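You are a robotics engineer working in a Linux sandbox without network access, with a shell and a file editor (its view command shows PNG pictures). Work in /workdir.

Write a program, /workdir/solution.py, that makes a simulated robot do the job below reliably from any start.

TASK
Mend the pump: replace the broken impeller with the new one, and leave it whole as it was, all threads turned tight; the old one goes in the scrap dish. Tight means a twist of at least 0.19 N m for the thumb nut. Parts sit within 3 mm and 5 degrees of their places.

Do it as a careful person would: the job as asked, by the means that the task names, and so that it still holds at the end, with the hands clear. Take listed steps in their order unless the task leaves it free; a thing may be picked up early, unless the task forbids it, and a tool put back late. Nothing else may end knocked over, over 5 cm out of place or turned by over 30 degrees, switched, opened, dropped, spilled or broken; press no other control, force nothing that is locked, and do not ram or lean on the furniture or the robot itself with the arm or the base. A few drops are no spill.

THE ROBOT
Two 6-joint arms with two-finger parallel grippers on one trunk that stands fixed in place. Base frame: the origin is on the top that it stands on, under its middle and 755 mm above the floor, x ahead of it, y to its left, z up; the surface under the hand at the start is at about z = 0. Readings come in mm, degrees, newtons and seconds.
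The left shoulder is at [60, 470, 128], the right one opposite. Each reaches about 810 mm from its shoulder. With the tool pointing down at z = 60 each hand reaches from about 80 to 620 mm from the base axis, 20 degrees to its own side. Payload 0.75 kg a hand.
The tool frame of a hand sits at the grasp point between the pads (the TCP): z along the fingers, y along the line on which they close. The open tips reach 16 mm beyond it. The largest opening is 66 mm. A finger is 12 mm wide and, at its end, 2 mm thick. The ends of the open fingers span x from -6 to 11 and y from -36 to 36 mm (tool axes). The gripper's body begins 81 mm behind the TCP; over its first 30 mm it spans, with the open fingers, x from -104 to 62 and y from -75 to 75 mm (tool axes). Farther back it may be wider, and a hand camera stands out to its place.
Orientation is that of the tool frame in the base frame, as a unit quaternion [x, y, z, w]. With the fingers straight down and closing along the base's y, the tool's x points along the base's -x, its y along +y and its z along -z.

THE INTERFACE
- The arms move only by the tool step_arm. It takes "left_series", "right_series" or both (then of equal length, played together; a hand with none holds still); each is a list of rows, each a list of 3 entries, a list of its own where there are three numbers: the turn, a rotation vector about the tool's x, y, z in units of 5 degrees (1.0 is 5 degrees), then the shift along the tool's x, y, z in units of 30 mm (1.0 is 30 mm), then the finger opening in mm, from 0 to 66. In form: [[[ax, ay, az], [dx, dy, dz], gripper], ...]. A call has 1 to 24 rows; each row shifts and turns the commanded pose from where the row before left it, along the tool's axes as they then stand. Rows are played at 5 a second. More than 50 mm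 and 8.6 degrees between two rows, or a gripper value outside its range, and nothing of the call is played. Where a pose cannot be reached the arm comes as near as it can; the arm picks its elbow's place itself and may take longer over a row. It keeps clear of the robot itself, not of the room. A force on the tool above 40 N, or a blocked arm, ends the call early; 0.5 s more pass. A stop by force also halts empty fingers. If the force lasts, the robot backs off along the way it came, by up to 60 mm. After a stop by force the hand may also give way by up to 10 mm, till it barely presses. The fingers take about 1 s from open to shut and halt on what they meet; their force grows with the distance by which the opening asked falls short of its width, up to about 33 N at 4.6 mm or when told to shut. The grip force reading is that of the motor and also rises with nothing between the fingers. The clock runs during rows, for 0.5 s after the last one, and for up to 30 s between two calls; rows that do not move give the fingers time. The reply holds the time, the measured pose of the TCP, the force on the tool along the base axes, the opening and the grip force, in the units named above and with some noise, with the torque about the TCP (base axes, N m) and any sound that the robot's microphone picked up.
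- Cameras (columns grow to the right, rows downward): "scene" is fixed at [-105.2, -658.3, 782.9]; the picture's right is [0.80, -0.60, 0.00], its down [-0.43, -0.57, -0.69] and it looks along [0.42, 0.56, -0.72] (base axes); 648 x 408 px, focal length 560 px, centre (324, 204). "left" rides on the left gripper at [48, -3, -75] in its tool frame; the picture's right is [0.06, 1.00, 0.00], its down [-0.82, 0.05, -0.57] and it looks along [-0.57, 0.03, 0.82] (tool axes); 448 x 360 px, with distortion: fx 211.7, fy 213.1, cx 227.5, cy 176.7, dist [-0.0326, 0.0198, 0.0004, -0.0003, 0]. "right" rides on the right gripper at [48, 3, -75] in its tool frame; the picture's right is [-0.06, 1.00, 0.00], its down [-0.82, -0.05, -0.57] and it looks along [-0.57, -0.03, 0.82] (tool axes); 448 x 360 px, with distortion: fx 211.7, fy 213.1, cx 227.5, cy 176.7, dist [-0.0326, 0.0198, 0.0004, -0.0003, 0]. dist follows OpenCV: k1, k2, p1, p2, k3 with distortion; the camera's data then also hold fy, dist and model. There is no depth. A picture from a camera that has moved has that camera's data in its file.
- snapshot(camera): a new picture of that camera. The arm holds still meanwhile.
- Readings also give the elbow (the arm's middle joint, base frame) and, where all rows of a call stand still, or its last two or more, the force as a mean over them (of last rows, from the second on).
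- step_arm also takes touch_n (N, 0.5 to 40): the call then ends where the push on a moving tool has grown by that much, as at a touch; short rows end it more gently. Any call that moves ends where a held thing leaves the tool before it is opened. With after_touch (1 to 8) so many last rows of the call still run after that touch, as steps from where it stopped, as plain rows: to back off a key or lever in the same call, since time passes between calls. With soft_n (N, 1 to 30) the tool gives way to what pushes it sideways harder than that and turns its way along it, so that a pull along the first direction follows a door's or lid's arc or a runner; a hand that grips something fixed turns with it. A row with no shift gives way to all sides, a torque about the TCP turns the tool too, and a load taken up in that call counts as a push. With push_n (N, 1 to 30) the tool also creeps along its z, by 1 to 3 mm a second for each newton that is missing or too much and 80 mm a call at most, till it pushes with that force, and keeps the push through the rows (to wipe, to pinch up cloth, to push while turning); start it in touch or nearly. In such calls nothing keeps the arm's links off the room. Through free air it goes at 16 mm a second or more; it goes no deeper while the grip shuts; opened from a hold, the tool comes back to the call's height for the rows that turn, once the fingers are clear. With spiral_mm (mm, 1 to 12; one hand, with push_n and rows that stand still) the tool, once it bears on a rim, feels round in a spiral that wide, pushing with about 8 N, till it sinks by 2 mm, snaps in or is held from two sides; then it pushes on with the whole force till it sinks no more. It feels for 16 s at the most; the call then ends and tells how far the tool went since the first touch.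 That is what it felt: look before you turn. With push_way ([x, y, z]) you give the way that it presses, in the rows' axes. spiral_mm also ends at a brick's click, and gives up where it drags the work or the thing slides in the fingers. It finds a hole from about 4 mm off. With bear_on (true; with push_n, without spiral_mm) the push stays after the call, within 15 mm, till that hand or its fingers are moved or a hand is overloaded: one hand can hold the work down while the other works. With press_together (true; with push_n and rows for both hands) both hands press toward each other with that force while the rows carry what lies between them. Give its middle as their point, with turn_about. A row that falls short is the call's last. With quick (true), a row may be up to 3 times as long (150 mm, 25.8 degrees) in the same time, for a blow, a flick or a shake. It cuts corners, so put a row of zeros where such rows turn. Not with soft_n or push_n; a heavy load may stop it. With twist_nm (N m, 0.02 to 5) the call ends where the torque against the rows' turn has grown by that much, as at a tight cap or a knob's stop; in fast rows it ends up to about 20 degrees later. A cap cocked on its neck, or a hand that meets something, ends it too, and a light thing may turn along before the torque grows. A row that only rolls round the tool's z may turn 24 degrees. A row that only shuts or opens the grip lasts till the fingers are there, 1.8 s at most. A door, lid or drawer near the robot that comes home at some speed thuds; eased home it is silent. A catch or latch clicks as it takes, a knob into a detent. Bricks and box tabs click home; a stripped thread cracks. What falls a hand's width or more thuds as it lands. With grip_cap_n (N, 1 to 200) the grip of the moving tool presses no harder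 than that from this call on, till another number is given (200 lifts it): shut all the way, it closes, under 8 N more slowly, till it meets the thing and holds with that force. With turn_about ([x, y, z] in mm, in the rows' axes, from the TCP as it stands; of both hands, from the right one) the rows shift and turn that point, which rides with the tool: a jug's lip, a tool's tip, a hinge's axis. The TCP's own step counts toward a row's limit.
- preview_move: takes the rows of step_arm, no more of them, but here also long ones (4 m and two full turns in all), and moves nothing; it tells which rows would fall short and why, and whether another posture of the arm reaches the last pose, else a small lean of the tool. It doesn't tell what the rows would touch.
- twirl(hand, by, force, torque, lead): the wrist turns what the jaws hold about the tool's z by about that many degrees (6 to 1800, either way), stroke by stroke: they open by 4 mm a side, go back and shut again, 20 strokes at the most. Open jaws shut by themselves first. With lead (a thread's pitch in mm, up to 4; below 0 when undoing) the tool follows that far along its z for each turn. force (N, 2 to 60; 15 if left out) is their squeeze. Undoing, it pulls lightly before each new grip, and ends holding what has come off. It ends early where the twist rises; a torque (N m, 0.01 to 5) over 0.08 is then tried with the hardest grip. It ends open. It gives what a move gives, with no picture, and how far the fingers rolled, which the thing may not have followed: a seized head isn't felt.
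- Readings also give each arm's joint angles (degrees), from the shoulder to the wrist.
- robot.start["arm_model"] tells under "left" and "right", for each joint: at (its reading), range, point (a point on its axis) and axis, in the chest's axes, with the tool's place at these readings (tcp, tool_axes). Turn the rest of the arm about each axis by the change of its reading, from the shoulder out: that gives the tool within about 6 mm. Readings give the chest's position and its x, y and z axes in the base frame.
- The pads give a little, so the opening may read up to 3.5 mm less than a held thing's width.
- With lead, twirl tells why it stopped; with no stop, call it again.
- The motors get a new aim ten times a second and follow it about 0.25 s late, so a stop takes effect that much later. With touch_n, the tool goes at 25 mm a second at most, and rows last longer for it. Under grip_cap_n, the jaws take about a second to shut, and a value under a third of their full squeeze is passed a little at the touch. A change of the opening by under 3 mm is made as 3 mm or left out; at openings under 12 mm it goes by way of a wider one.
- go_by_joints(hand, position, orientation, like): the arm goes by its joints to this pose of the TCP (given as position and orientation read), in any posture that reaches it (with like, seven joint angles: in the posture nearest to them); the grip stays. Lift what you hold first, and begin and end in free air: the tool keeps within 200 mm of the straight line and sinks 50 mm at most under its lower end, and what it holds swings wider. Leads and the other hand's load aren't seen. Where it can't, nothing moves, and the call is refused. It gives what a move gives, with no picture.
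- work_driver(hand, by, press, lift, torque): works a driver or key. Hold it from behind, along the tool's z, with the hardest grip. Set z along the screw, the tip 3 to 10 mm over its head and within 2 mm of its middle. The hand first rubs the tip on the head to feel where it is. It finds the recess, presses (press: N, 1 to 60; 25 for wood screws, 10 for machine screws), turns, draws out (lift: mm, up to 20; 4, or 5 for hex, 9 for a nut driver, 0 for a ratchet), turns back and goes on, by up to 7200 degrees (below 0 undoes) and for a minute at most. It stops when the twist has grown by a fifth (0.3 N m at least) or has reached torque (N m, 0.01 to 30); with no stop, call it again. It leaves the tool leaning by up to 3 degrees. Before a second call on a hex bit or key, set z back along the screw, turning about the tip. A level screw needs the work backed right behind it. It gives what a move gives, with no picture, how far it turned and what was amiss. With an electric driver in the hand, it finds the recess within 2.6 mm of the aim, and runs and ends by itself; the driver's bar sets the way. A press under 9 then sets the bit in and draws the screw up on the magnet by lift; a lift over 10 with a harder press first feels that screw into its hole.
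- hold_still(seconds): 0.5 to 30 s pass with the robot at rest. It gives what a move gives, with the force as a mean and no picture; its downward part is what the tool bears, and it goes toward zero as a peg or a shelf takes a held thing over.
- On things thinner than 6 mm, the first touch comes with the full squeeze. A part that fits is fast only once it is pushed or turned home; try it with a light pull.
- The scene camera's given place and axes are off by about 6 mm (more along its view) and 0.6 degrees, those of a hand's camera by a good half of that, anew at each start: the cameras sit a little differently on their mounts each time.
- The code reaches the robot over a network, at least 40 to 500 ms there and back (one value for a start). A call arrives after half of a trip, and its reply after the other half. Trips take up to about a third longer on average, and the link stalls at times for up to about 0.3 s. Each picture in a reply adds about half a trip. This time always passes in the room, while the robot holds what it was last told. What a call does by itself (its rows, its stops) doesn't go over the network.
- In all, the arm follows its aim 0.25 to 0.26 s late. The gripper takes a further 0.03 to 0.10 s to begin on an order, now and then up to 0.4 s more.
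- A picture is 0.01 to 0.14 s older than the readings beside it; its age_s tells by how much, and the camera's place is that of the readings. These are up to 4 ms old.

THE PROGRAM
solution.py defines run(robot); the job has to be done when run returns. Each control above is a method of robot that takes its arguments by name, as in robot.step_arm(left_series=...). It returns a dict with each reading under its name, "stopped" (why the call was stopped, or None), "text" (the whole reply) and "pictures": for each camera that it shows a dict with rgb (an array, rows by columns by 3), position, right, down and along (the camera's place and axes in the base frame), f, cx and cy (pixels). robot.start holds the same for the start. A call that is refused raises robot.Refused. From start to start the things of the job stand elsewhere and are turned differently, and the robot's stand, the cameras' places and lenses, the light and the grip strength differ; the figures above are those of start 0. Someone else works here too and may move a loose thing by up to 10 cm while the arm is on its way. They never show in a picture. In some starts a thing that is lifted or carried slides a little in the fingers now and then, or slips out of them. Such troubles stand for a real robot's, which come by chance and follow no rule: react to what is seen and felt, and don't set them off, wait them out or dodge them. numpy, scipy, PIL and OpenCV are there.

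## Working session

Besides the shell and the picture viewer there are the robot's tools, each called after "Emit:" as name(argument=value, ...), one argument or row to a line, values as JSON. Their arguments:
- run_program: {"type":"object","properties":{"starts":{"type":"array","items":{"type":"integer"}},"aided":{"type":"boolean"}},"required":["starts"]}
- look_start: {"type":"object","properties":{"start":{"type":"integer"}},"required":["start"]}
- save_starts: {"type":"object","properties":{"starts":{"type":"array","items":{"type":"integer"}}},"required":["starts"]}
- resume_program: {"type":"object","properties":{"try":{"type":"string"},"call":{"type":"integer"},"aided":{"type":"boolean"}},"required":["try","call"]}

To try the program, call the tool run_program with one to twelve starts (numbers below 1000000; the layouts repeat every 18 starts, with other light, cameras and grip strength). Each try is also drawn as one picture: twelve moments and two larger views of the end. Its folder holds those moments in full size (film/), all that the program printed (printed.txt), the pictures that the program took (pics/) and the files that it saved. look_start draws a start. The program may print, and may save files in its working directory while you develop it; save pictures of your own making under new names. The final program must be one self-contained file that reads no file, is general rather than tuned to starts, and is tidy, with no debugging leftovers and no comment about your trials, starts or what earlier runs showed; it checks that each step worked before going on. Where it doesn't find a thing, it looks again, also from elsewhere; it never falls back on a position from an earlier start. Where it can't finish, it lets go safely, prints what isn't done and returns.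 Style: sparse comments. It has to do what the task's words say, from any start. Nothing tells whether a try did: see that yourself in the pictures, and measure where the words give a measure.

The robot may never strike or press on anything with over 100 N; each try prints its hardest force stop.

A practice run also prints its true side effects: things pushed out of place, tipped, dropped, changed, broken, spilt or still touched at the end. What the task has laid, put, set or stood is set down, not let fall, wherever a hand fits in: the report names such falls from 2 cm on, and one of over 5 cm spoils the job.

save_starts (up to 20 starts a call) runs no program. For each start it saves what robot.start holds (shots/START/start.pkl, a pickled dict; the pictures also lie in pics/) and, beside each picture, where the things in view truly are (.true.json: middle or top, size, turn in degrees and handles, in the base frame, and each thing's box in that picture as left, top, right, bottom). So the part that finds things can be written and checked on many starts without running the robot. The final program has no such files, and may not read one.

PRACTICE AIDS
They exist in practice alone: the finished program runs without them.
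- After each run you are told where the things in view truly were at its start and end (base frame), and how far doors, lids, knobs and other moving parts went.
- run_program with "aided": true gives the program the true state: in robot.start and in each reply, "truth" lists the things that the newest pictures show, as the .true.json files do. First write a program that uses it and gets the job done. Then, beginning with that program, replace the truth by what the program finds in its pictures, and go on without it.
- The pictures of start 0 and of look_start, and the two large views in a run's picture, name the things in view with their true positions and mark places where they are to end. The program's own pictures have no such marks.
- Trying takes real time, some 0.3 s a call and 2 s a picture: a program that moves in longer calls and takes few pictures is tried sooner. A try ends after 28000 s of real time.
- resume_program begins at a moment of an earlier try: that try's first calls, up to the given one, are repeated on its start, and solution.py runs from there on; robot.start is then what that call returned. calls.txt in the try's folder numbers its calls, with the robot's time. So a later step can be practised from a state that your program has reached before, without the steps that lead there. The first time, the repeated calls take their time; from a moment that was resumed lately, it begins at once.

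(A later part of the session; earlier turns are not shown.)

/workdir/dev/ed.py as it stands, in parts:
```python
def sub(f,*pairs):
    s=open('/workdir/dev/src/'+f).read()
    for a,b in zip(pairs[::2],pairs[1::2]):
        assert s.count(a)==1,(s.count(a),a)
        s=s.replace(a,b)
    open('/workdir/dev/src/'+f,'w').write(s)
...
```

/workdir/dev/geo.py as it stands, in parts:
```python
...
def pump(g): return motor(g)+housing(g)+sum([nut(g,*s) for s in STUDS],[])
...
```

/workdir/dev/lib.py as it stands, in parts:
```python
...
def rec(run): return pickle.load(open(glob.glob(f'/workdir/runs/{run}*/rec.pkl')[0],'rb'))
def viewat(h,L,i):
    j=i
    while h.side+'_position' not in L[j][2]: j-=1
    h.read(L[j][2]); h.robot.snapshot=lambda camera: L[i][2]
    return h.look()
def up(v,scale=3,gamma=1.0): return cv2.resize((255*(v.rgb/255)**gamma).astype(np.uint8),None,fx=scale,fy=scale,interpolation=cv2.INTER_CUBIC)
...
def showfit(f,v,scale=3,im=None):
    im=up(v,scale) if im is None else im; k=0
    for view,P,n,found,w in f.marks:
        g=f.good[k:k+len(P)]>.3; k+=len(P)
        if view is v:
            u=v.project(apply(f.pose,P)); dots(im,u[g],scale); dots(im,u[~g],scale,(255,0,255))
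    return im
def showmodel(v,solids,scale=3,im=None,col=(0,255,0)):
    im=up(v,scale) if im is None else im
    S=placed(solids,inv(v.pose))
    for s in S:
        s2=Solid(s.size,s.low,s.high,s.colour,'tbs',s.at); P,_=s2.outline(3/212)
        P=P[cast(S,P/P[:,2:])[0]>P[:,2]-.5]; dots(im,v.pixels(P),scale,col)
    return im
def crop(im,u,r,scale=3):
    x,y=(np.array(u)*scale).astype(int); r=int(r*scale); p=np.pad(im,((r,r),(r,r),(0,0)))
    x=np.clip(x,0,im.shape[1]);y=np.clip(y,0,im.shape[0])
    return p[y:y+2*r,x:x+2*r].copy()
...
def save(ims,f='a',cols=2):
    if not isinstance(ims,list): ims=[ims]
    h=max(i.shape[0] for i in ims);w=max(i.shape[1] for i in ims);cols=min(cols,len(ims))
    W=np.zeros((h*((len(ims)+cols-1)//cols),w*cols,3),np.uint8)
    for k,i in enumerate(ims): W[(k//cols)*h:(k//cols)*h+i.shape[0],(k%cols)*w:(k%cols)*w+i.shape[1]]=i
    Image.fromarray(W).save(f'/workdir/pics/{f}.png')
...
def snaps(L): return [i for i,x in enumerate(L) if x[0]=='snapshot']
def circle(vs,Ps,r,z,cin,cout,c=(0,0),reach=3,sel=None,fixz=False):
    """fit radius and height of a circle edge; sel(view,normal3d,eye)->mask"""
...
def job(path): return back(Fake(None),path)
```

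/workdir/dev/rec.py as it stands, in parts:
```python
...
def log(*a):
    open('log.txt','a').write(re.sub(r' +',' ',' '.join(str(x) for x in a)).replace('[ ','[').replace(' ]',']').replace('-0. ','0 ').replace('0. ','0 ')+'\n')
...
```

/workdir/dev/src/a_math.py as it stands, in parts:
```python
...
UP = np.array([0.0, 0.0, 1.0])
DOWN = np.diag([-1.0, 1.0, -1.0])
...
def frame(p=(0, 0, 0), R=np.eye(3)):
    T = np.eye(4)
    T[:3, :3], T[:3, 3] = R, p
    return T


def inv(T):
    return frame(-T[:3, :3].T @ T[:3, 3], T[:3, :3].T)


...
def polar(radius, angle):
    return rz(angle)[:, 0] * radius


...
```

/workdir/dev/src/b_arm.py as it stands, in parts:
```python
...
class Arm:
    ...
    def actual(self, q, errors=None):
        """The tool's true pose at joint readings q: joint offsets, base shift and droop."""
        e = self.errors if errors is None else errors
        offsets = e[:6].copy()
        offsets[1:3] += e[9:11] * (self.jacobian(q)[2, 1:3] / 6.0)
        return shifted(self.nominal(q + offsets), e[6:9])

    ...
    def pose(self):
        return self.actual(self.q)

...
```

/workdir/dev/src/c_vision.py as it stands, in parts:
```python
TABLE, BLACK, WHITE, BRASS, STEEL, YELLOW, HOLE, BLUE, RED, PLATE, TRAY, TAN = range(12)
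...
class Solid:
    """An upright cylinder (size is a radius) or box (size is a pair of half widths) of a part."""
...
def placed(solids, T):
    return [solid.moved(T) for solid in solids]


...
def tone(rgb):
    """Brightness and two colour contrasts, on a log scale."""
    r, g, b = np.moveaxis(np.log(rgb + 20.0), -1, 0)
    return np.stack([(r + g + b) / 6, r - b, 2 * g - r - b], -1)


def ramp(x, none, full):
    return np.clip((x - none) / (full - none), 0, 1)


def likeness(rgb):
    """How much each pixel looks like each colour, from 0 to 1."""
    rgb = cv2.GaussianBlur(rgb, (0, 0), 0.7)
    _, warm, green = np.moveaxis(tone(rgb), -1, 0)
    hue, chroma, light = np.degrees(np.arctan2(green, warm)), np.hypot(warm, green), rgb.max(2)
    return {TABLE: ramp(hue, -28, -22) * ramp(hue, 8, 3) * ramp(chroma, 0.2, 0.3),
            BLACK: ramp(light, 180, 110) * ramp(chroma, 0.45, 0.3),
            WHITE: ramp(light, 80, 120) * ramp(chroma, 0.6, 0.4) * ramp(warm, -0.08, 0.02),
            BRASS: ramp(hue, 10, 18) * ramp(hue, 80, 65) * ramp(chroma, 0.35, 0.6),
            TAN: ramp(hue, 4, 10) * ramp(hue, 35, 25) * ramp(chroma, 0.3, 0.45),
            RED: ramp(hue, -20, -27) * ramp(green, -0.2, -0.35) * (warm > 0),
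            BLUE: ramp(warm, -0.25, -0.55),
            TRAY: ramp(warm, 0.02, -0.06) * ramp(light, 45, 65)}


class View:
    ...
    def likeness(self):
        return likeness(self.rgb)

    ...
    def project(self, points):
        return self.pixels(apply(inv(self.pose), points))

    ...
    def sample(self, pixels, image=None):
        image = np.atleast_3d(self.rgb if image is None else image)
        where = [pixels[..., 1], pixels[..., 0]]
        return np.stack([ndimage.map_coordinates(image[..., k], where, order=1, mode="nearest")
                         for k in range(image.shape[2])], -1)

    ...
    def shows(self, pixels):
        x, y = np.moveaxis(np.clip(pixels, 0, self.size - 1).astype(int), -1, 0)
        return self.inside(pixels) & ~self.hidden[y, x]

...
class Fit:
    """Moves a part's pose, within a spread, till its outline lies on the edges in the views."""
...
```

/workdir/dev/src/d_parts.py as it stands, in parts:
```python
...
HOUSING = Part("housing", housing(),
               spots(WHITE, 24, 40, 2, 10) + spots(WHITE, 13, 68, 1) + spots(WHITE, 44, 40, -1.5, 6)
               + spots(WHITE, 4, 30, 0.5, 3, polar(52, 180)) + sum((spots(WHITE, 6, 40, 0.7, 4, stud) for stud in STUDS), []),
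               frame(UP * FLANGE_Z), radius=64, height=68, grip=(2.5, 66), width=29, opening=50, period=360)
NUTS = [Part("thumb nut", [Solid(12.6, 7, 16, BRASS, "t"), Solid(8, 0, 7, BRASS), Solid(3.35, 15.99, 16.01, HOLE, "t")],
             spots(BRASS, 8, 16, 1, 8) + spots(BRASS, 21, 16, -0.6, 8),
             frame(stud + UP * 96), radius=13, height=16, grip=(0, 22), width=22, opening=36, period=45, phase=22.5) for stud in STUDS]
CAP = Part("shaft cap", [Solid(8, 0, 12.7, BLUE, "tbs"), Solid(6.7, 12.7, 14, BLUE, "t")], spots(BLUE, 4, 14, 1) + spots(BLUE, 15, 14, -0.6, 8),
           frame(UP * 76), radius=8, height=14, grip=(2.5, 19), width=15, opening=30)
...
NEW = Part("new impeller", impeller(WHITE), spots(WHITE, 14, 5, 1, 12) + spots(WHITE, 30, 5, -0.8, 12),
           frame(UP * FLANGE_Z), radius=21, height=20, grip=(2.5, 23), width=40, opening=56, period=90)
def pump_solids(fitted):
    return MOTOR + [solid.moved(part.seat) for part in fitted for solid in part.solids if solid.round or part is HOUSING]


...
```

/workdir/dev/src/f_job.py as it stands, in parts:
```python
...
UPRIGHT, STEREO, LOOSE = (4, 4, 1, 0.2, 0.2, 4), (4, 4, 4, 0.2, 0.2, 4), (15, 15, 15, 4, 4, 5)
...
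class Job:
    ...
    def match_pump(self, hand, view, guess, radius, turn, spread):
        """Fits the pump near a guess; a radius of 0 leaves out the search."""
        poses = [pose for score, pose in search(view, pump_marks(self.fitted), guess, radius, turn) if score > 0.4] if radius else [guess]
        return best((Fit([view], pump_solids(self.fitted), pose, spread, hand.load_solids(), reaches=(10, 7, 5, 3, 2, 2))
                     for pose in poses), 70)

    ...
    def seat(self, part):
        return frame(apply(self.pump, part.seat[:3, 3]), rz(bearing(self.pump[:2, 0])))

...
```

Emit:
resume_program(
  try="018_start0",
  call=428,
  aided=true,
)

```text
start 0: the program ran to its end; ended at 1004 s after 227 calls; force stops 0; side effects: pump nut1 is still touched; picture: runs/019_start0/film.png
truly, at the start (base frame, mm): drain pump motor middle [229.0, -112.0, 52.0], turned -79.0 degrees; new impeller middle [304.0, 140.0, 16.0], turned 155.0 degrees; pump housing middle [227.0, -112.0, 90.0], turned -79.0 degrees; thumb nut middle [280.0, -102.0, 104.0], turned -79.0 degrees; thumb nut middle [199.0, -69.0, 104.0], turned -79.0 degrees; thumb nut middle [216.0, -162.0, 104.0], turned -79.0 degrees; pump scrap top [252.0, -356.0, 4.0], turned -69.0 degrees; scrap dish middle [252.0, -356.0, 15.0], turned -69.0 degrees; sparkling water jug middle [635.0, -460.0, 65.0], turned 0.0 degrees; pump spares tray middle [325.0, 150.0, 8.0], turned -90.0 degrees
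truly, at the end (base frame, mm): drain pump motor middle [248.0, -115.0, 52.0], turned -81.0 degrees; new impeller middle [248.0, -115.0, 66.0], turned 10.0 degrees; pump housing middle [247.0, -115.0, 90.0], turned -81.0 degrees; thumb nut middle [302.0, -101.0, 126.0], turned 157.0 degrees; thumb nut middle [393.0, -364.0, 8.0], turned -116.0 degrees; thumb nut middle [375.0, -424.0, 8.0], turned -81.0 degrees; broken impeller middle [253.0, -357.0, 14.0], turned -106.0 degrees; pump scrap top [252.0, -356.0, 4.0], turned -69.0 degrees; large fountain tier middle [60.0, -140.0, 16.0], turned -81.0 degrees; pump spares tray middle [325.0, 150.0, 8.0], turned -90.0 degrees; scrap dish middle [252.0, -356.0, 15.0], turned -69.0 degrees; drain pump leaflet middle [595.0, -100.0, 133.0], turned -90.0 degrees; juice jug middle [635.0, 260.0, 65.0], turned 0.0 degrees
```

```bash
cd /workdir/runs; cut -c1-200 019_start0/log.txt | sed 's/|Fz/F/; s/ Tz.*//'
```

```text
433 727 r found thumb nut 42 0.86 [-0.55 -0.45 -0.04] 91 0.93 [-0.06 0.23 -0.38 -0.] F -4
443 747 r pump 279 0.91 [-0.43 -0.01 -0.35 -0.06 -0.15 0.02] F -5
443 747 r in hand thumb nut 31 0.7 [0.6 -0.3 0 0 0 -0.] 35 0.79 [0.1 -0.1 1.3 -2.1 4.1 -0.] F -5
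448 754 r OFF (0, 0) dipped [-0.91 -0.69 7.09] F 5
449 756 r roll -85 [-1.47 -0.5 7.07] F 6
450 757 r roll 0 [-1.19 -0.37 6.68] F 8
451 758 r roll 85 [-0.77 -0.38 6.4] F 5
452 760 r roll 170.0 [-0.84 -0.68 6.] F 13
454 760 r before 225 0.84 [1.57 0.5 27.99] 0.7 mot 232 -111 52 -80 0; nut 283 -101 109 -180 0; nut 393 -364 8 -116 0; nut 375 -424 8 -81 0 F 13
458 762 r after 2.35 219 0.84 [1.82 0.87 28.44] 0.6 mot 232 -111 53 -80 1; nut 282 -102 111 -180 1; nut 393 -364 8 -116 0; nut 375 -424 8 -81 0 F -17
464 772 r pump 262 0.9 [2.39 0.71 0.23 -0.18 -0.33 -0.21] F 3
464 772 r in hand thumb nut 29 0.64 [-0.3 0 0 0 0 -0.] 32 0.71 [-1.2 0.2 1.6 -0.4 1.9 -0.] F 3
468 779 r OFF (1.2, 0) dipped [0.4 -0.58 6.28] F 6
469 780 r roll -85 [0.27 -0.19 6.3] F 5
470 782 r roll 0 [0.5 0.02 6.12] F 3
471 783 r roll 85 [0.71 0 5.43] F 11
472 785 r roll 170.0 [0.69 -0.49 5.41] F 9
474 785 r before 232 0.82 [1.69 1.48 27.77] 0.7 mot 233 -111 52 -80 0; nut 285 -102 109 -180 0; nut 393 -364 8 -116 0; nut 375 -424 8 -81 0 F 9
478 787 r after 1.85 221 0.83 [1.88 1.71 28.59] 0.4 mot 233 -111 52 -81 1; nut 284 -103 111 -180 1; nut 393 -364 8 -116 0; nut 375 -424 8 -81 0 F -18
484 797 r pump 267 0.92 [1.64 -0.89 -0.22 0.08 0.3 -0.79] F 3
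484 797 r in hand thumb nut 29 0.62 [-0.6 0 0 0 0 -0.] 35 0.74 [-1. 0.2 1. -1.2 3.3 -0.] F 3
489 804 r OFF (-1.2, 0) dipped [-1.03 0.7 6.58] F 8
490 806 r roll -85 [-0.74 0.71 6.38] F 6
491 807 r roll 0 [-1.86 1. 6.24] F 7
492 808 r roll 85 [-0.98 1.29 3.6] F 5
493 810 r roll 170.0 [0.42 0.66 3.37] F 6
495 810 r before 227 0.84 [3.36 1.76 26.45] 1.1 mot 238 -112 52 -79 0; nut 289 -102 110 177 0; nut 393 -364 8 -116 0; nut 375 -424 8 -81 0 F 6
499 812 r after 0.62 226 0.83 [3.35 1.47 26.28] 0.9 mot 238 -112 52 -79 0; nut 288 -102 110 177 0; nut 393 -364 8 -116 0; nut 375 -424 8 -81 0 F -14
505 822 r pump 262 0.9 [3.99 -1.32 -0.04 0 -0.16 1.62] F 3
505 822 r in hand thumb nut 38 0.8 [-1.1 -0.1 0.1 0 0 0.] 40 0.86 [-0.1 -0.1 -1.5 -0.1 -0.9 0.] F 3
512 831 r OFF (0, 1.2) dipped [0.64 1.69 3.83] F 7
513 833 r roll -85 [-0.6 0.41 3.67] F 4
514 834 r roll 0 [-2.03 1.56 3.61] F 5
515 836 r roll 85 [-0.86 3.93 2.26] F 0
516 837 r roll 170.0 [2.53 1.55 2.09] F 7
518 837 r before 222 0.83 [3.62 2.08 25.28] 1.6 mot 241 -113 52 -78 0; nut 292 -102 110 178 0; nut 393 -364 8 -116 0; nut 375 -424 8 -81 0 F 7
522 839 r after 4.17 224 0.83 [4.19 2.45 25.69] 0.2 mot 243 -113 54 -79 2; nut 292 -104 113 178 2; nut 393 -364 8 -116 0; nut 375 -424 8 -81 0 F -12
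528 849 r pump 266 0.92 [5.78 -1.49 0.39 0.13 0.17 -0.79] F 3
528 849 r in hand thumb nut 31 0.66 [-0.3 0.3 0 0 0 -0.] 41 0.88 [1.6 0.1 -2.8 0.7 -2. 0.] F 3
536 860 r OFF (0, -1.2) dipped [-1.03 -1.54 6.15] F 10
537 861 r roll -85 [-0.81 -0.36 6.17] F 6
538 863 r roll 0 [-0.94 -0.77 4.42] F 4
539 864 r roll 85 [-0.03 0.52 3.94] F 9
540 866 r roll 170.0 [1.21 -0.16 3.46] F 12
542 866 r before 226 0.84 [2.61 1.28 24.2] 1.0 mot 245 -114 52 -80 0; nut 296 -105 109 178 0; nut 393 -364 8 -116 0; nut 375 -424 8 -81 0 F 12
546 868 r after 3.17 222 0.84 [2.9 1.51 24.39] 0.7 mot 245 -114 53 -80 1; nut 295 -105 112 178 1; nut 393 -364 8 -116 0; nut 375 -424 8 -81 0 F -18
552 878 r pump 263 0.91 [2.13 0.14 -0.23 -0.13 -0.24 -0.38] F 2
552 878 r in hand thumb nut 40 0.81 [-1.2 -0.1 0 0 0 0.] 38 0.78 [-0.2 0.1 -0.8 -1.5 2.8 0.] F 2
556 884 r OFF (2.2, 0) dipped [2.23 -0.55 4.08] F 6
557 886 r roll -85 [0.55 -1.96 3.56] F 7
558 887 r roll 0 [-0.84 -0.53 3.] F 4
559 888 r roll 85 [0.66 1.02 2.44] F 6
560 890 r roll 170.0 [2.4 -0.25 2.39] F 3
562 890 r before 227 0.86 [1.8 1.67 23.09] 1.1 mot 247 -114 52 -80 0; nut 298 -105 109 178 0; nut 393 -364 8 -116 0; nut 375 -424 8 -81 0 F 3
566 892 r after 2.77 220 0.83 [1.82 1.73 23.49] 0.4 mot 247 -115 53 -81 1; nut 297 -107 112 177 1; nut 393 -364 8 -116 0; nut 375 -424 8 -81 0 F -17
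572 902 r pump 257 0.88 [1.9 -0.82 -0.28 0.04 0.1 -0.71] F 3
572 902 r in hand thumb nut 32 0.65 [-2.3 0 0 0 0 -0.] 41 0.8 [0.6 0 -3.8 0.5 -0.9 -0.] F 3
575 908 r OFF (-2.2, 0) dipped [-3.13 -0.2 6.95] F 12
576 909 r roll -85 [-2.65 1.62 7.12] F 4
577 910 r roll 0 [-3.18 2.31 7.02] F 10
578 912 r roll 85 [-2.35 2.76 7.03] F 4
579 913 r roll 170.0 [-2.15 2. 7.03] F 11
581 913 r before 208 0.87 [-1.7 -2.7 23.79] 0.9 mot 248 -115 52 -81 0; nut 304 -106 111 177 1; nut 393 -364 8 -116 0; nut 375 -424 8 -81 0 F 11
585 915 r after 6.34 197 0.84 [-2.74 -2.94 30.08] 0.9 mot 248 -115 52 -81 0; nut 305 -105 118 178 1; nut 393 -364 8 -116 0; nut 375 -424 8 -81 0 F -8
591 926 r pump 256 0.9 [0.18 0.07 0.23 -0.05 -0.02 -0.03] F 2
591 926 r in hand thumb nut 35 0.71 [-0.2 0.1 0 0 0 0.] 39 0.78 [-1.1 0.1 1.3 -0.5 1.9 0.] F 2
596 933 r OFF (0, 2.2) dipped [-0.37 1.63 6.57] F 5
597 935 r roll -85 [-1.06 1.03 6.58] F 6
598 936 r roll 0 [-2.07 1.86 6.57] F 11
599 938 r roll 85 [-1.28 2.71 6.56] F 12
600 939 r roll 170.0 [-0.72 1.94 6.45] F 11
602 939 r before 211 0.88 [-0.61 -2.2 23.39] 0.9 mot 248 -115 52 -81 0; nut 304 -107 111 177 1; nut 393 -364 8 -116 0; nut 375 -424 8 -81 0 F 11
606 941 r after 4.81 205 0.86 [-1.52 -2.72 28.21] 0.9 mot 248 -115 52 -81 0; nut 304 -106 116 178 1; nut 393 -364 8 -116 0; nut 375 -424 8 -81 0 F -7
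612 952 r pump 253 0.88 [-0.15 -0.29 -0.09 0.02 0.02 -0.01] F 2
612 952 r in hand thumb nut 34 0.69 [-0.1 0 0 0 0 0.] 37 0.75 [-0.8 0 1.1 -0.6 1.5 0.] F 2
616 958 r OFF (0, -2.2) dipped [-1.37 -2.44 6.63] F 6
617 959 r roll -85 [-3.46 0.46 6.45] F 11
618 960 r roll 0 [-4.07 3.15 6.68] F 9
619 962 r roll 85 [-2.67 2.56 6.47] F 11
620 963 r roll 170.0 [-0.71 1.13 6.29] F 14
622 963 r before 214 0.87 [-0.56 -1.38 23.14] 0.9 mot 248 -115 52 -81 0; nut 303 -106 111 178 0; nut 393 -364 8 -116 0; nut 375 -424 8 -81 0 F 14
626 966 r after 6.14 205 0.85 [-1.63 -1.94 29.27] 0.9 mot 248 -115 52 -81 0; nut 303 -106 117 179 0; nut 393 -364 8 -116 0; nut 375 -424 8 -81 0 F -8
632 976 r pump 273 0.89 [-0.08 0.07 0.03 0.04 -0.02 0.01] F 2
632 976 r in hand thumb nut 34 0.69 [-0.2 -0.1 0 0 0 0.] 33 0.66 [-0.4 0 0.5 -0.5 1. 0.] F 2
640 985 r settled 6 [-0.14 -0.3 -0.66 -0.25 0.16 -0.01] F -4
641 988 r OFF (0, 0) dipped [-1.22 -0.05 6.37] F 7
642 989 r roll -85 [-1.63 0.06 6.41] F 4
643 990 r roll 0 [-2.76 1.34 6.4] F 5
644 992 r roll 85 [-1.67 2.6 6.4] F 7
645 993 r roll 170.0 [-0.94 1.34 6.4] F 14
647 993 r before 210 0.87 [-0.88 -1.81 23.29] 0.9 mot 248 -115 52 -81 0; nut 303 -106 111 178 1; nut 393 -364 8 -116 0; nut 375 -424 8 -81 0 F 14
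651 996 r after 5.43 206 0.86 [-2.14 -1.34 28.73] 1.0 mot 248 -115 52 -81 0; nut 303 -105 117 178 1; nut 393 -364 8 -116 0; nut 375 -424 8 -81 0 F -8
```

```bash
cd /workdir/dev; cat > t32.py <<'E'
from lib import *
J=job('018_start0/12'); L=rec('018_start0'); h=J.right; ims=[]
for i in (442,561,645,221):
    v=viewat(h,L,i); P=h.actual(v.q)@frame((0,0,22),DOWN)
    f=Fit([v],NUTS[0].solids,P,(4,1,4,1,5,.01))
    u=v.project(P[:3,3]+UP*12); ims+=[crop(up(v,5),u,40,5),crop(showfit(f,v,5),u,40,5)]
for i in (575,628):
    v=viewat(h,L,i); J=job('018_start0/14'); f=J.match_pump(h,v,J.pump,20,10,UPRIGHT); J.pump=f.pose
    u=v.project(J.seat(NUTS[1])[:3,3]+UP*12); ims+=[crop(up(v,5),u,40,5),crop(showmodel(v,placed(NUTS[1].solids,J.seat(NUTS[1])),5),u,40,5)]
save(ims,'a',4); print(h.range.tolist())
E
python3 t32.py
```

```text
[[-175.0, 175.0], [-104.0, 70.0], [2.0, 178.0], [-175.0, 175.0], [-105.0, 126.0], [-175.0, 175.0]]
```

View /workdir/pics/a.png

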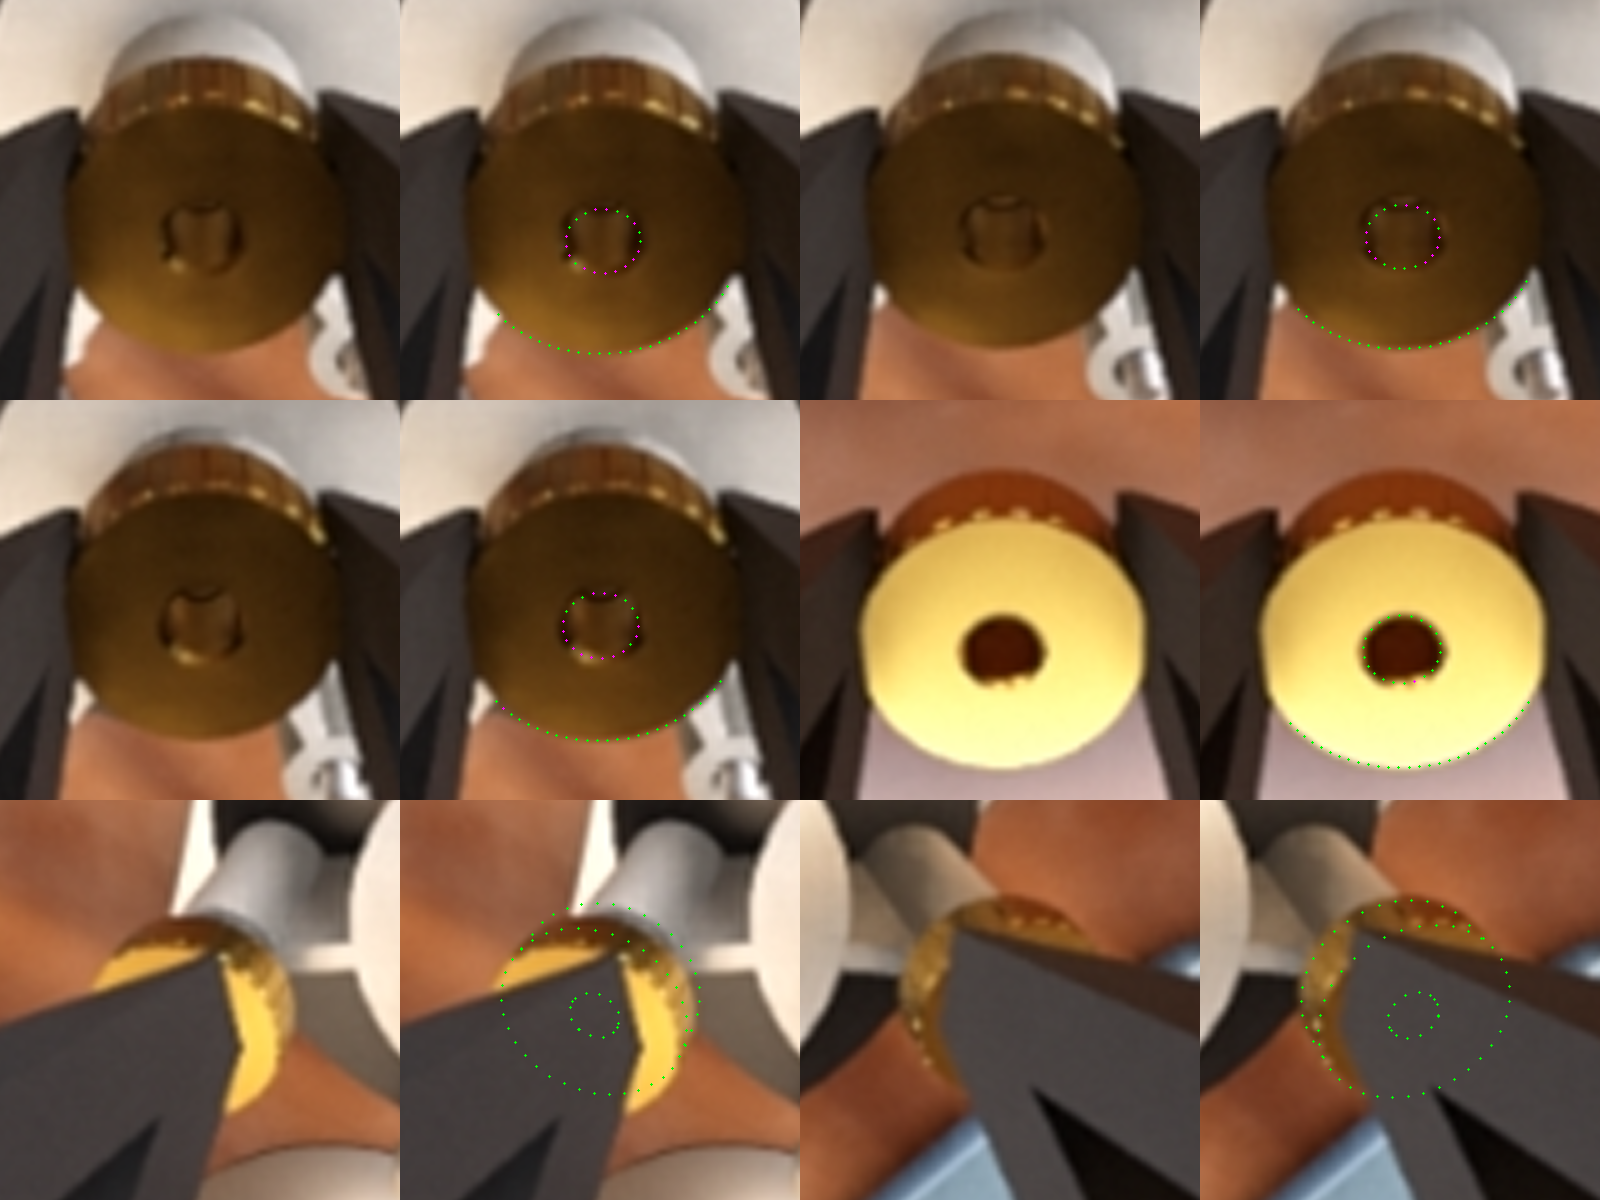

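```bash
cd /workdir/dev; cat > t33.py <<'E'
from lib import *
def hc(rgb):
    _,w,g=np.moveaxis(tone(rgb),-1,0); return np.degrees(np.arctan2(g,w)),np.hypot(w,g)
for s in (0,1,2,5,7,8):
    J=job(f'018_start{s}/7'); L=rec(f'018_start{s}'); h=J.right; out=[]
    n=[int(l.split()[4]) for l in open(f'/workdir/runs/018_start{s}/log.txt') if 'CHECKPOINT 7' in l][0]
    for i in [i for i in snaps(L) if i>n][:9]:
        v=viewat(h,L,i); t=[t for t in L[i][2]['truth'] if 'broken' in t['name']]
        hue,ch=hc(cv2.GaussianBlur(v.rgb,(0,0),1)); tb=hue[v.likeness[TABLE]>.5]
        if not t: continue
        b=t[0]['box'] if 'box' in t[0] else None
        P=np.array(t[0]['centre'])-UP*5+J.pump[:3,3]*[1,1,0]-np.r_[[x for x in L[0][2]['truth'] if 'motor' in x['name']][0]['centre'][:2],0]
        u=v.project(np.array([P+polar(r,a) for a in range(0,360,20) for r in (8,11,14)])); hh,cc=hc(v.sample(u[v.shows(u)]))
        if len(hh): out.append(f"z{t[0]['centre'][2]:.0f}: tb{np.percentile(tb,[50,90]).round().astype(int)} tan{np.percentile(hh,[25,50,75]).round().astype(int)} c{np.median(cc):.2f}")
    print(s,' | '.join(out[1:2]+out[3:5]+out[-2:]))
# nut head edges
for s in (0,7):
    L=rec(f'018_start{s}'); J=job(f'018_start{s}/2'); h=J.right; vs=[viewat(h,L,i) for i in snaps(L) if 17<i<37]
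    for n in NUTS:
        Ps=[J.match_pump(h,v,J.pump,0,0,LOOSE).pose@n.seat for v in vs]
        print(s,'top',circle(vs,Ps,12.6,16,BRASS,WHITE,sel='far'),'bottom',circle(vs,Ps,12.6,7,BRASS,WHITE,sel='near'))
E
python3 t33.py
```

```text
0 z66: tb[-8 -2] tan[5 6 7] c0.66 | z180: tb[-7 -2] tan[ 8  9 10] c0.60 | z61: tb[-7  0] tan[1 3 4] c0.50 | z14: tb[-8 -2] tan[6 6 8] c0.63 | z14: tb[-8 -1] tan[2 5 6] c0.56
1 z66: tb[-8  2] tan[7 8 9] c0.78 | z180: tb[-8 -2] tan[4 6 7] c0.69 | z61: tb[-9 -2] tan[1 2 4] c0.71 | z14: tb[-8 -2] tan[4 5 7] c0.75 | z14: tb[-9  1] tan[5 6 7] c0.74
2 z66: tb[-12  -4] tan[ 4  7 11] c0.68 | z176: tb[-8 -2] tan[ 3 10 13] c0.70 | z58: tb[-12  -1] tan[ 2  6 11] c0.71 | z14: tb[-12   0] tan[-5  0  8] c0.63 | z14: tb[-10  -1] tan[0 4 7] c0.65
5 z66: tb[-10  -3] tan[4 6 6] c0.65 | z177: tb[-9 -2] tan[2 4 6] c0.64 | z60: tb[-9 -2] tan[1 3 4] c0.63 | z14: tb[-9 -2] tan[2 4 7] c0.60 | z14: tb[-9 -2] tan[3 4 6] c0.65
7 z66: tb[-5  0] tan[ 8 10 10] c0.68 | z177: tb[-5  1] tan[6 8 9] c0.65 | z58: tb[-4  1] tan[5 7 9] c0.66 | z14: tb[-6  1] tan[1 4 7] c0.70 | z14: tb[-7  0] tan[-2  6  7] c0.68
8 z66: tb[-12  -4] tan[0 3 6] c0.51 | z176: tb[-13  -2] tan[0 3 6] c0.51 | z58: tb[-12  -3] tan[0 3 4] c0.55 | z14: tb[-14  -4] tan[-3  2  8] c0.52 | z14: tb[-12  -4] tan[0 3 6] c0.54
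0 top [ 12.66  15.85   0.16 389.4 ] bottom [ 12.27   4.72   0.74 321.53]
0 top [ 12.61  16.08   0.19 332.19] bottom [ 12.44   5.6    0.53 322.2 ]
0 top [ 12.67  15.83   0.15 372.81] bottom [ 12.34   5.03   0.61 266.26]
7 top [ 12.7   15.81   0.22 364.28] bottom [ 12.23   4.8    0.62 322.1 ]
7 top [ 12.58  16.21   0.2  349.17] bottom [ 12.39   5.34   0.46 316.66]
7 top [ 12.59  16.1    0.15 305.52] bottom [ 12.34   5.12   0.46 270.18]
```

```bash
cd /workdir/dev; cat ed.py; cp -r src src_018; cat > e1.py <<'E'
from ed import *
sub('c_vision', '''    return {TABLE: ramp(hue, -28, -22) * ramp(hue, 8, 3) * ramp(chroma, 0.2, 0.3),
''', '''    table = ramp(hue, -28, -22) * ramp(hue, 8, 3) * ramp(chroma, 0.2, 0.3)
    wood = np.median(np.r_[hue[table > 0.5], np.full(5000, -9.0)])
    return {TABLE: table,
''')
sub('c_vision', "TAN: ramp(hue, 4, 10) * ramp(hue, 35, 25)", "TAN: ramp(hue - wood, 3, 11) * ramp(hue, 35, 25)")
sub('d_parts', 'Solid(12.6, 7, 16, BRASS, "t"), Solid(8, 0, 7, BRASS)', 'Solid(12.6, 5.6, 16, BRASS, "tb"), Solid(8, 0, 5.6, BRASS)')
E
python3 e1.py; cat > t34.py <<'E'
from lib import *
for s,idx in ((0,(442,492,561,645,660,112,167,221)),(7,None)):
    J=job(f'018_start{s}/12'); L=rec(f'018_start{s}'); h=J.right
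    if idx is None: idx=[int(l.split()[0]) for l in open('/workdir/runs/018_start7/log.txt') if 'in hand thumb' in l]
    for i in idx:
        v=viewat(h,L,i); P=h.actual(v.q)@frame((0,0,22),DOWN); out=[]
        around=[]
        if i>400: around=placed(pump_solids([NEW,CAP,HOUSING]),J.match_pump(h,v,J.pump,20,10,UPRIGHT).pose)
        for edges in ('t','tb'):
            NUTS[0].solids[0].edges=edges
            f=Fit([v],NUTS[0].solids,P,(4,1,4,.1,1,.01),around)
            out.append((round(f.count),round(f.score,2),(inv(h.actual(v.q))@f.pose)[:3,3].round(1)))
        print(s,i,out)
E
python3 t34.py; grep -E "in hand|sunk|dipped|started|TROUBLE|twists|over seat" ../runs/018_start7/log.txt | cut -d'|' -f1 | cut -c1-130 | tail -32
```

```text
def sub(f,*pairs):
    s=open('/workdir/dev/src/'+f).read()
    for a,b in zip(pairs[::2],pairs[1::2]):
        assert s.count(a)==1,(s.count(a),a)
        s=s.replace(a,b)
    open('/workdir/dev/src/'+f,'w').write(s)
def method(f,name,new):
    s=open('/workdir/dev/src/'+f).read(); a=s.index('    def '+name+'(')
    ends=[e for e in (s.find('\n\n    def ',a),s.find('\n\n    # ',a),s.find('\n\n    @',a),s.find('\n\n\n',a)) if e>0]
    b=min(ends)+1 if ends else len(s)
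    if not new: b+=1
    open('/workdir/dev/src/'+f,'w').write(s[:a]+new+s[b:])
0 442 [(34, 0.71, array([-2.1, -0.2, 22.9])), (53, 0.77, array([ 0.1, -0.2, 20. ]))]
0 492 [(31, 0.68, array([-2.9, -0.1, 23.1])), (52, 0.76, array([-1.5, -0.1, 21.3]))]
0 561 [(34, 0.71, array([-2.1, -0.2, 23.8])), (51, 0.74, array([ 0. , -0.2, 20.9]))]
370 638 r sunk 3 [-0.02 0.09 0.16 0.05 0.16 -0.08] 
375 643 r over seat new impeller 60 0.88 1.28 
387 660 r in hand shaft cap 26 0.96 [-0.8 -0.7 0 0 0 -0.] 26 0.96 [-1.2 -0.7 0.6 0 -0.8 -0.] 
398 674 r dipped [0 0.] [0.31 0.12 -0.2 -0.21 0.21] 
405 680 r over seat shaft cap 30 0.97 0.38 
418 703 r in hand housing 192 0.65 [1.4 -0.5 0.2 -0.2 -0.3 -0.4] 190 0.64 [1.4 -0.4 0.5 -0.5 -0.2 -0.4] 
424 712 r dipped [0 0.] [-0.16 -0.21 -8.55 -0.86 0.63] 
427 717 r sunk 3 [-0.47 0.75 0.39 0.15 -0.2 0.06] 
432 722 r over seat housing 250 0.98 0.41 
446 750 r in hand thumb nut 32 0.73 [-0.6 -0.9 0 0 0 -0.] 33 0.74 [-0.8 -1. 0.2 0.1 -0.6 0.] 
455 762 r dipped [0 0.] [0.89 0.68 -0.81 0.56 0.29] 
456 765 r started -1.24 [0.45 0.49 4.95] 
462 778 r over seat thumb nut 65 0.9 5.01 
504 861 r twists [0.24 0.3 0.43 0.44] 
510 866 r over seat thumb nut 35 0.92 -0.11 
524 895 r in hand thumb nut 32 0.73 [0.2 -0.7 0 0 0 0.] 33 0.76 [-0.9 -0.9 1. 1. -2.2 0.] 
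528 901 r dipped [0 0.] [-0.46 0.29 -1.24 -0.32 -0.31] 
529 905 r started -1.09 [-0.39 -0.22 4.67] 
535 918 r over seat thumb nut 9 0.98 4.94 
582 1011 r twists [0.21 0.34 0.48 0.48] 
588 1016 r over seat thumb nut 
590 1019 r over seat thumb nut 38 1.0 -0.37 
605 1048 r in hand thumb nut 29 0.67 [-0.1 -0.8 0 0 0 0.] 34 0.77 [-0.8 -0.8 1.2 -0.6 1.1 0.] 
611 1056 r dipped [0 0.] [-0.36 0.31 -1.65 -0.26 -0.37] 
612 1060 r started -1.15 [-0.52 0.02 4.2] 
618 1073 r over seat thumb nut 39 1.0 5.27 
661 1152 r twists [0.23 0.38 0.4] 
667 1157 r over seat thumb nut 51 0.98 0.31 
679 1178 r over seat housing 185 0.98 0.53 
682 1180 r over seat thumb nut 39 0.98 -0.12 
684 1181 r over seat thumb nut 27 0.89 -0.06 
686 1182 r over seat thumb nut 56 0.92 0.43 Traceback (most recent call last):
  File "/workdir/dev/e1.py", line 2, in <module>
    sub('c_vision', '''    return {TABLE: ramp(hue, -28, -22) * ramp(hue, 8, 3) * ramp(chroma, 0.2, 0.3),
    ~~~^^^^^^^^^^^^^^^^^^^^^^^^^^^^^^^^^^^^^^^^^^^^^^^^^^^^^^^^^^^^^^^^^^^^^^^^^^^^^^^^^^^^^^^^^^^^^^^^^^
    ''', '''    table = ramp(hue, -28, -22) * ramp(hue, 8, 3) * ramp(chroma, 0.2, 0.3)
    ^^^^^^^^^^^^^^^^^^^^^^^^^^^^^^^^^^^^^^^^^^^^^^^^^^^^^^^^^^^^^^^^^^^^^^^^^^^^^^^^^^
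        wood = np.median(np.r_[hue[table > 0.5], np.full(5000, -9.0)])
        ^^^^^^^^^^^^^^^^^^^^^^^^^^^^^^^^^^^^^^^^^^^^^^^^^^^^^^^^^^^^^^
        return {TABLE: table,
        ^^^^^^^^^^^^^^^^^^^^^
    ''')
    ^^^^
  File "/workdir/dev/ed.py", line 2, in sub
    s=open('/workdir/dev/src/'+f).read()
      ~~~~^^^^^^^^^^^^^^^^^^^^^^^
FileNotFoundError: [Errno 2] No such file or directory: '/workdir/dev/src/c_vision'
Traceback (most recent call last):
  File "/workdir/dev/t34.py", line 8, in <module>
    if i>400: around=placed(pump_solids([NEW,CAP,HOUSING]),J.match_pump(h,v,J.pump,20,10,UPRIGHT).pose)
                                                           ^^^^^^^^^^^^^^^^^^^^^^^^^^^^^^^^^^^^^^^^^^^
AttributeError: 'NoneType' object has no attribute 'pose'
```

```bash
cd /workdir/dev; sed -i "s/'c_vision'/'c_vision.py'/; s/'d_parts'/'d_parts.py'/" e1.py; python3 e1.py; sed -i 's/if i>400: around=.*/if i>400: around=placed(pump_solids([NEW,CAP,HOUSING]),J.match_pump(h,v,J.pump,20,10,UPRIGHT).pose)/; s/J=job(f.018_start{s}\/12.);/J=job(f"018_start{s}\/12"); J.fitted=[NEW,CAP,HOUSING];/' t34.py; sed -i 's/around=placed(pump_solids(\[NEW,CAP,HOUSING\]),J.match_pump(h,v,J.pump,20,10,UPRIGHT).pose)/h.load=NUTS[0]; h.held=frame((0,0,22),DOWN); f=J.match_pump(h,v,J.pump,30,10,UPRIGHT); around=placed(pump_solids(J.fitted),f.pose if f else J.pump); print(f is None,end=" ")/' t34.py; python3 t34.py
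```

```text
False 0 442 [(34, 0.71, array([-2.1, -0.2, 22.9])), (55, 0.78, array([-0.8, -0.2, 21.2]))]
False 0 492 [(31, 0.68, array([-2.9, -0.1, 23.1])), (51, 0.74, array([-2.5, -0.1, 22.6]))]
False 0 561 [(34, 0.71, array([-2.1, -0.2, 23.8])), (55, 0.79, array([-0.9, -0.2, 22.1]))]
True 0 645 [(31, 0.67, array([-0.6, -0.3, 23. ])), (54, 0.78, array([-0. , -0.3, 22.2]))]
False 0 660 [(39, 0.83, array([-1.3, -0.2, 19.9])), (61, 0.89, array([-1.1, -0.2, 19.8]))]
0 112 [(48, 0.98, array([-0. , -0.4, 18.7])), (68, 0.97, array([-1.2, -0.3, 20.1]))]
0 167 [(45, 0.92, array([ 0.2, -0.3, 20.1])), (67, 0.96, array([-0.8, -0.2, 21.4]))]
0 221 [(48, 0.96, array([-0.6, -0.2, 18.8])), (67, 0.94, array([-1.7, -0.2, 20.1]))]
7 119 [(41, 0.89, array([ 0.1, -0.6, 20. ])), (61, 0.91, array([-1.2, -0.7, 21.8]))]
7 171 [(40, 0.87, array([ 2.1, -0.8, 20.9])), (58, 0.85, array([ 1. , -0.8, 22.4]))]
7 223 [(41, 0.89, array([ 0.8, -0.7, 19.5])), (60, 0.88, array([ 0.1, -0.7, 20.4]))]
False 7 446 [(36, 0.77, array([-0.7, -0.9, 21.5])), (56, 0.84, array([-0.2, -0.8, 20.8]))]
False 7 524 [(31, 0.7, array([ 0.4, -0.8, 21.5])), (52, 0.79, array([ 0.7, -0.8, 21.1]))]
False 7 605 [(32, 0.74, array([-0.8, -0.9, 22.5])), (52, 0.8, array([ 0.8, -0.8, 20.3]))]
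```

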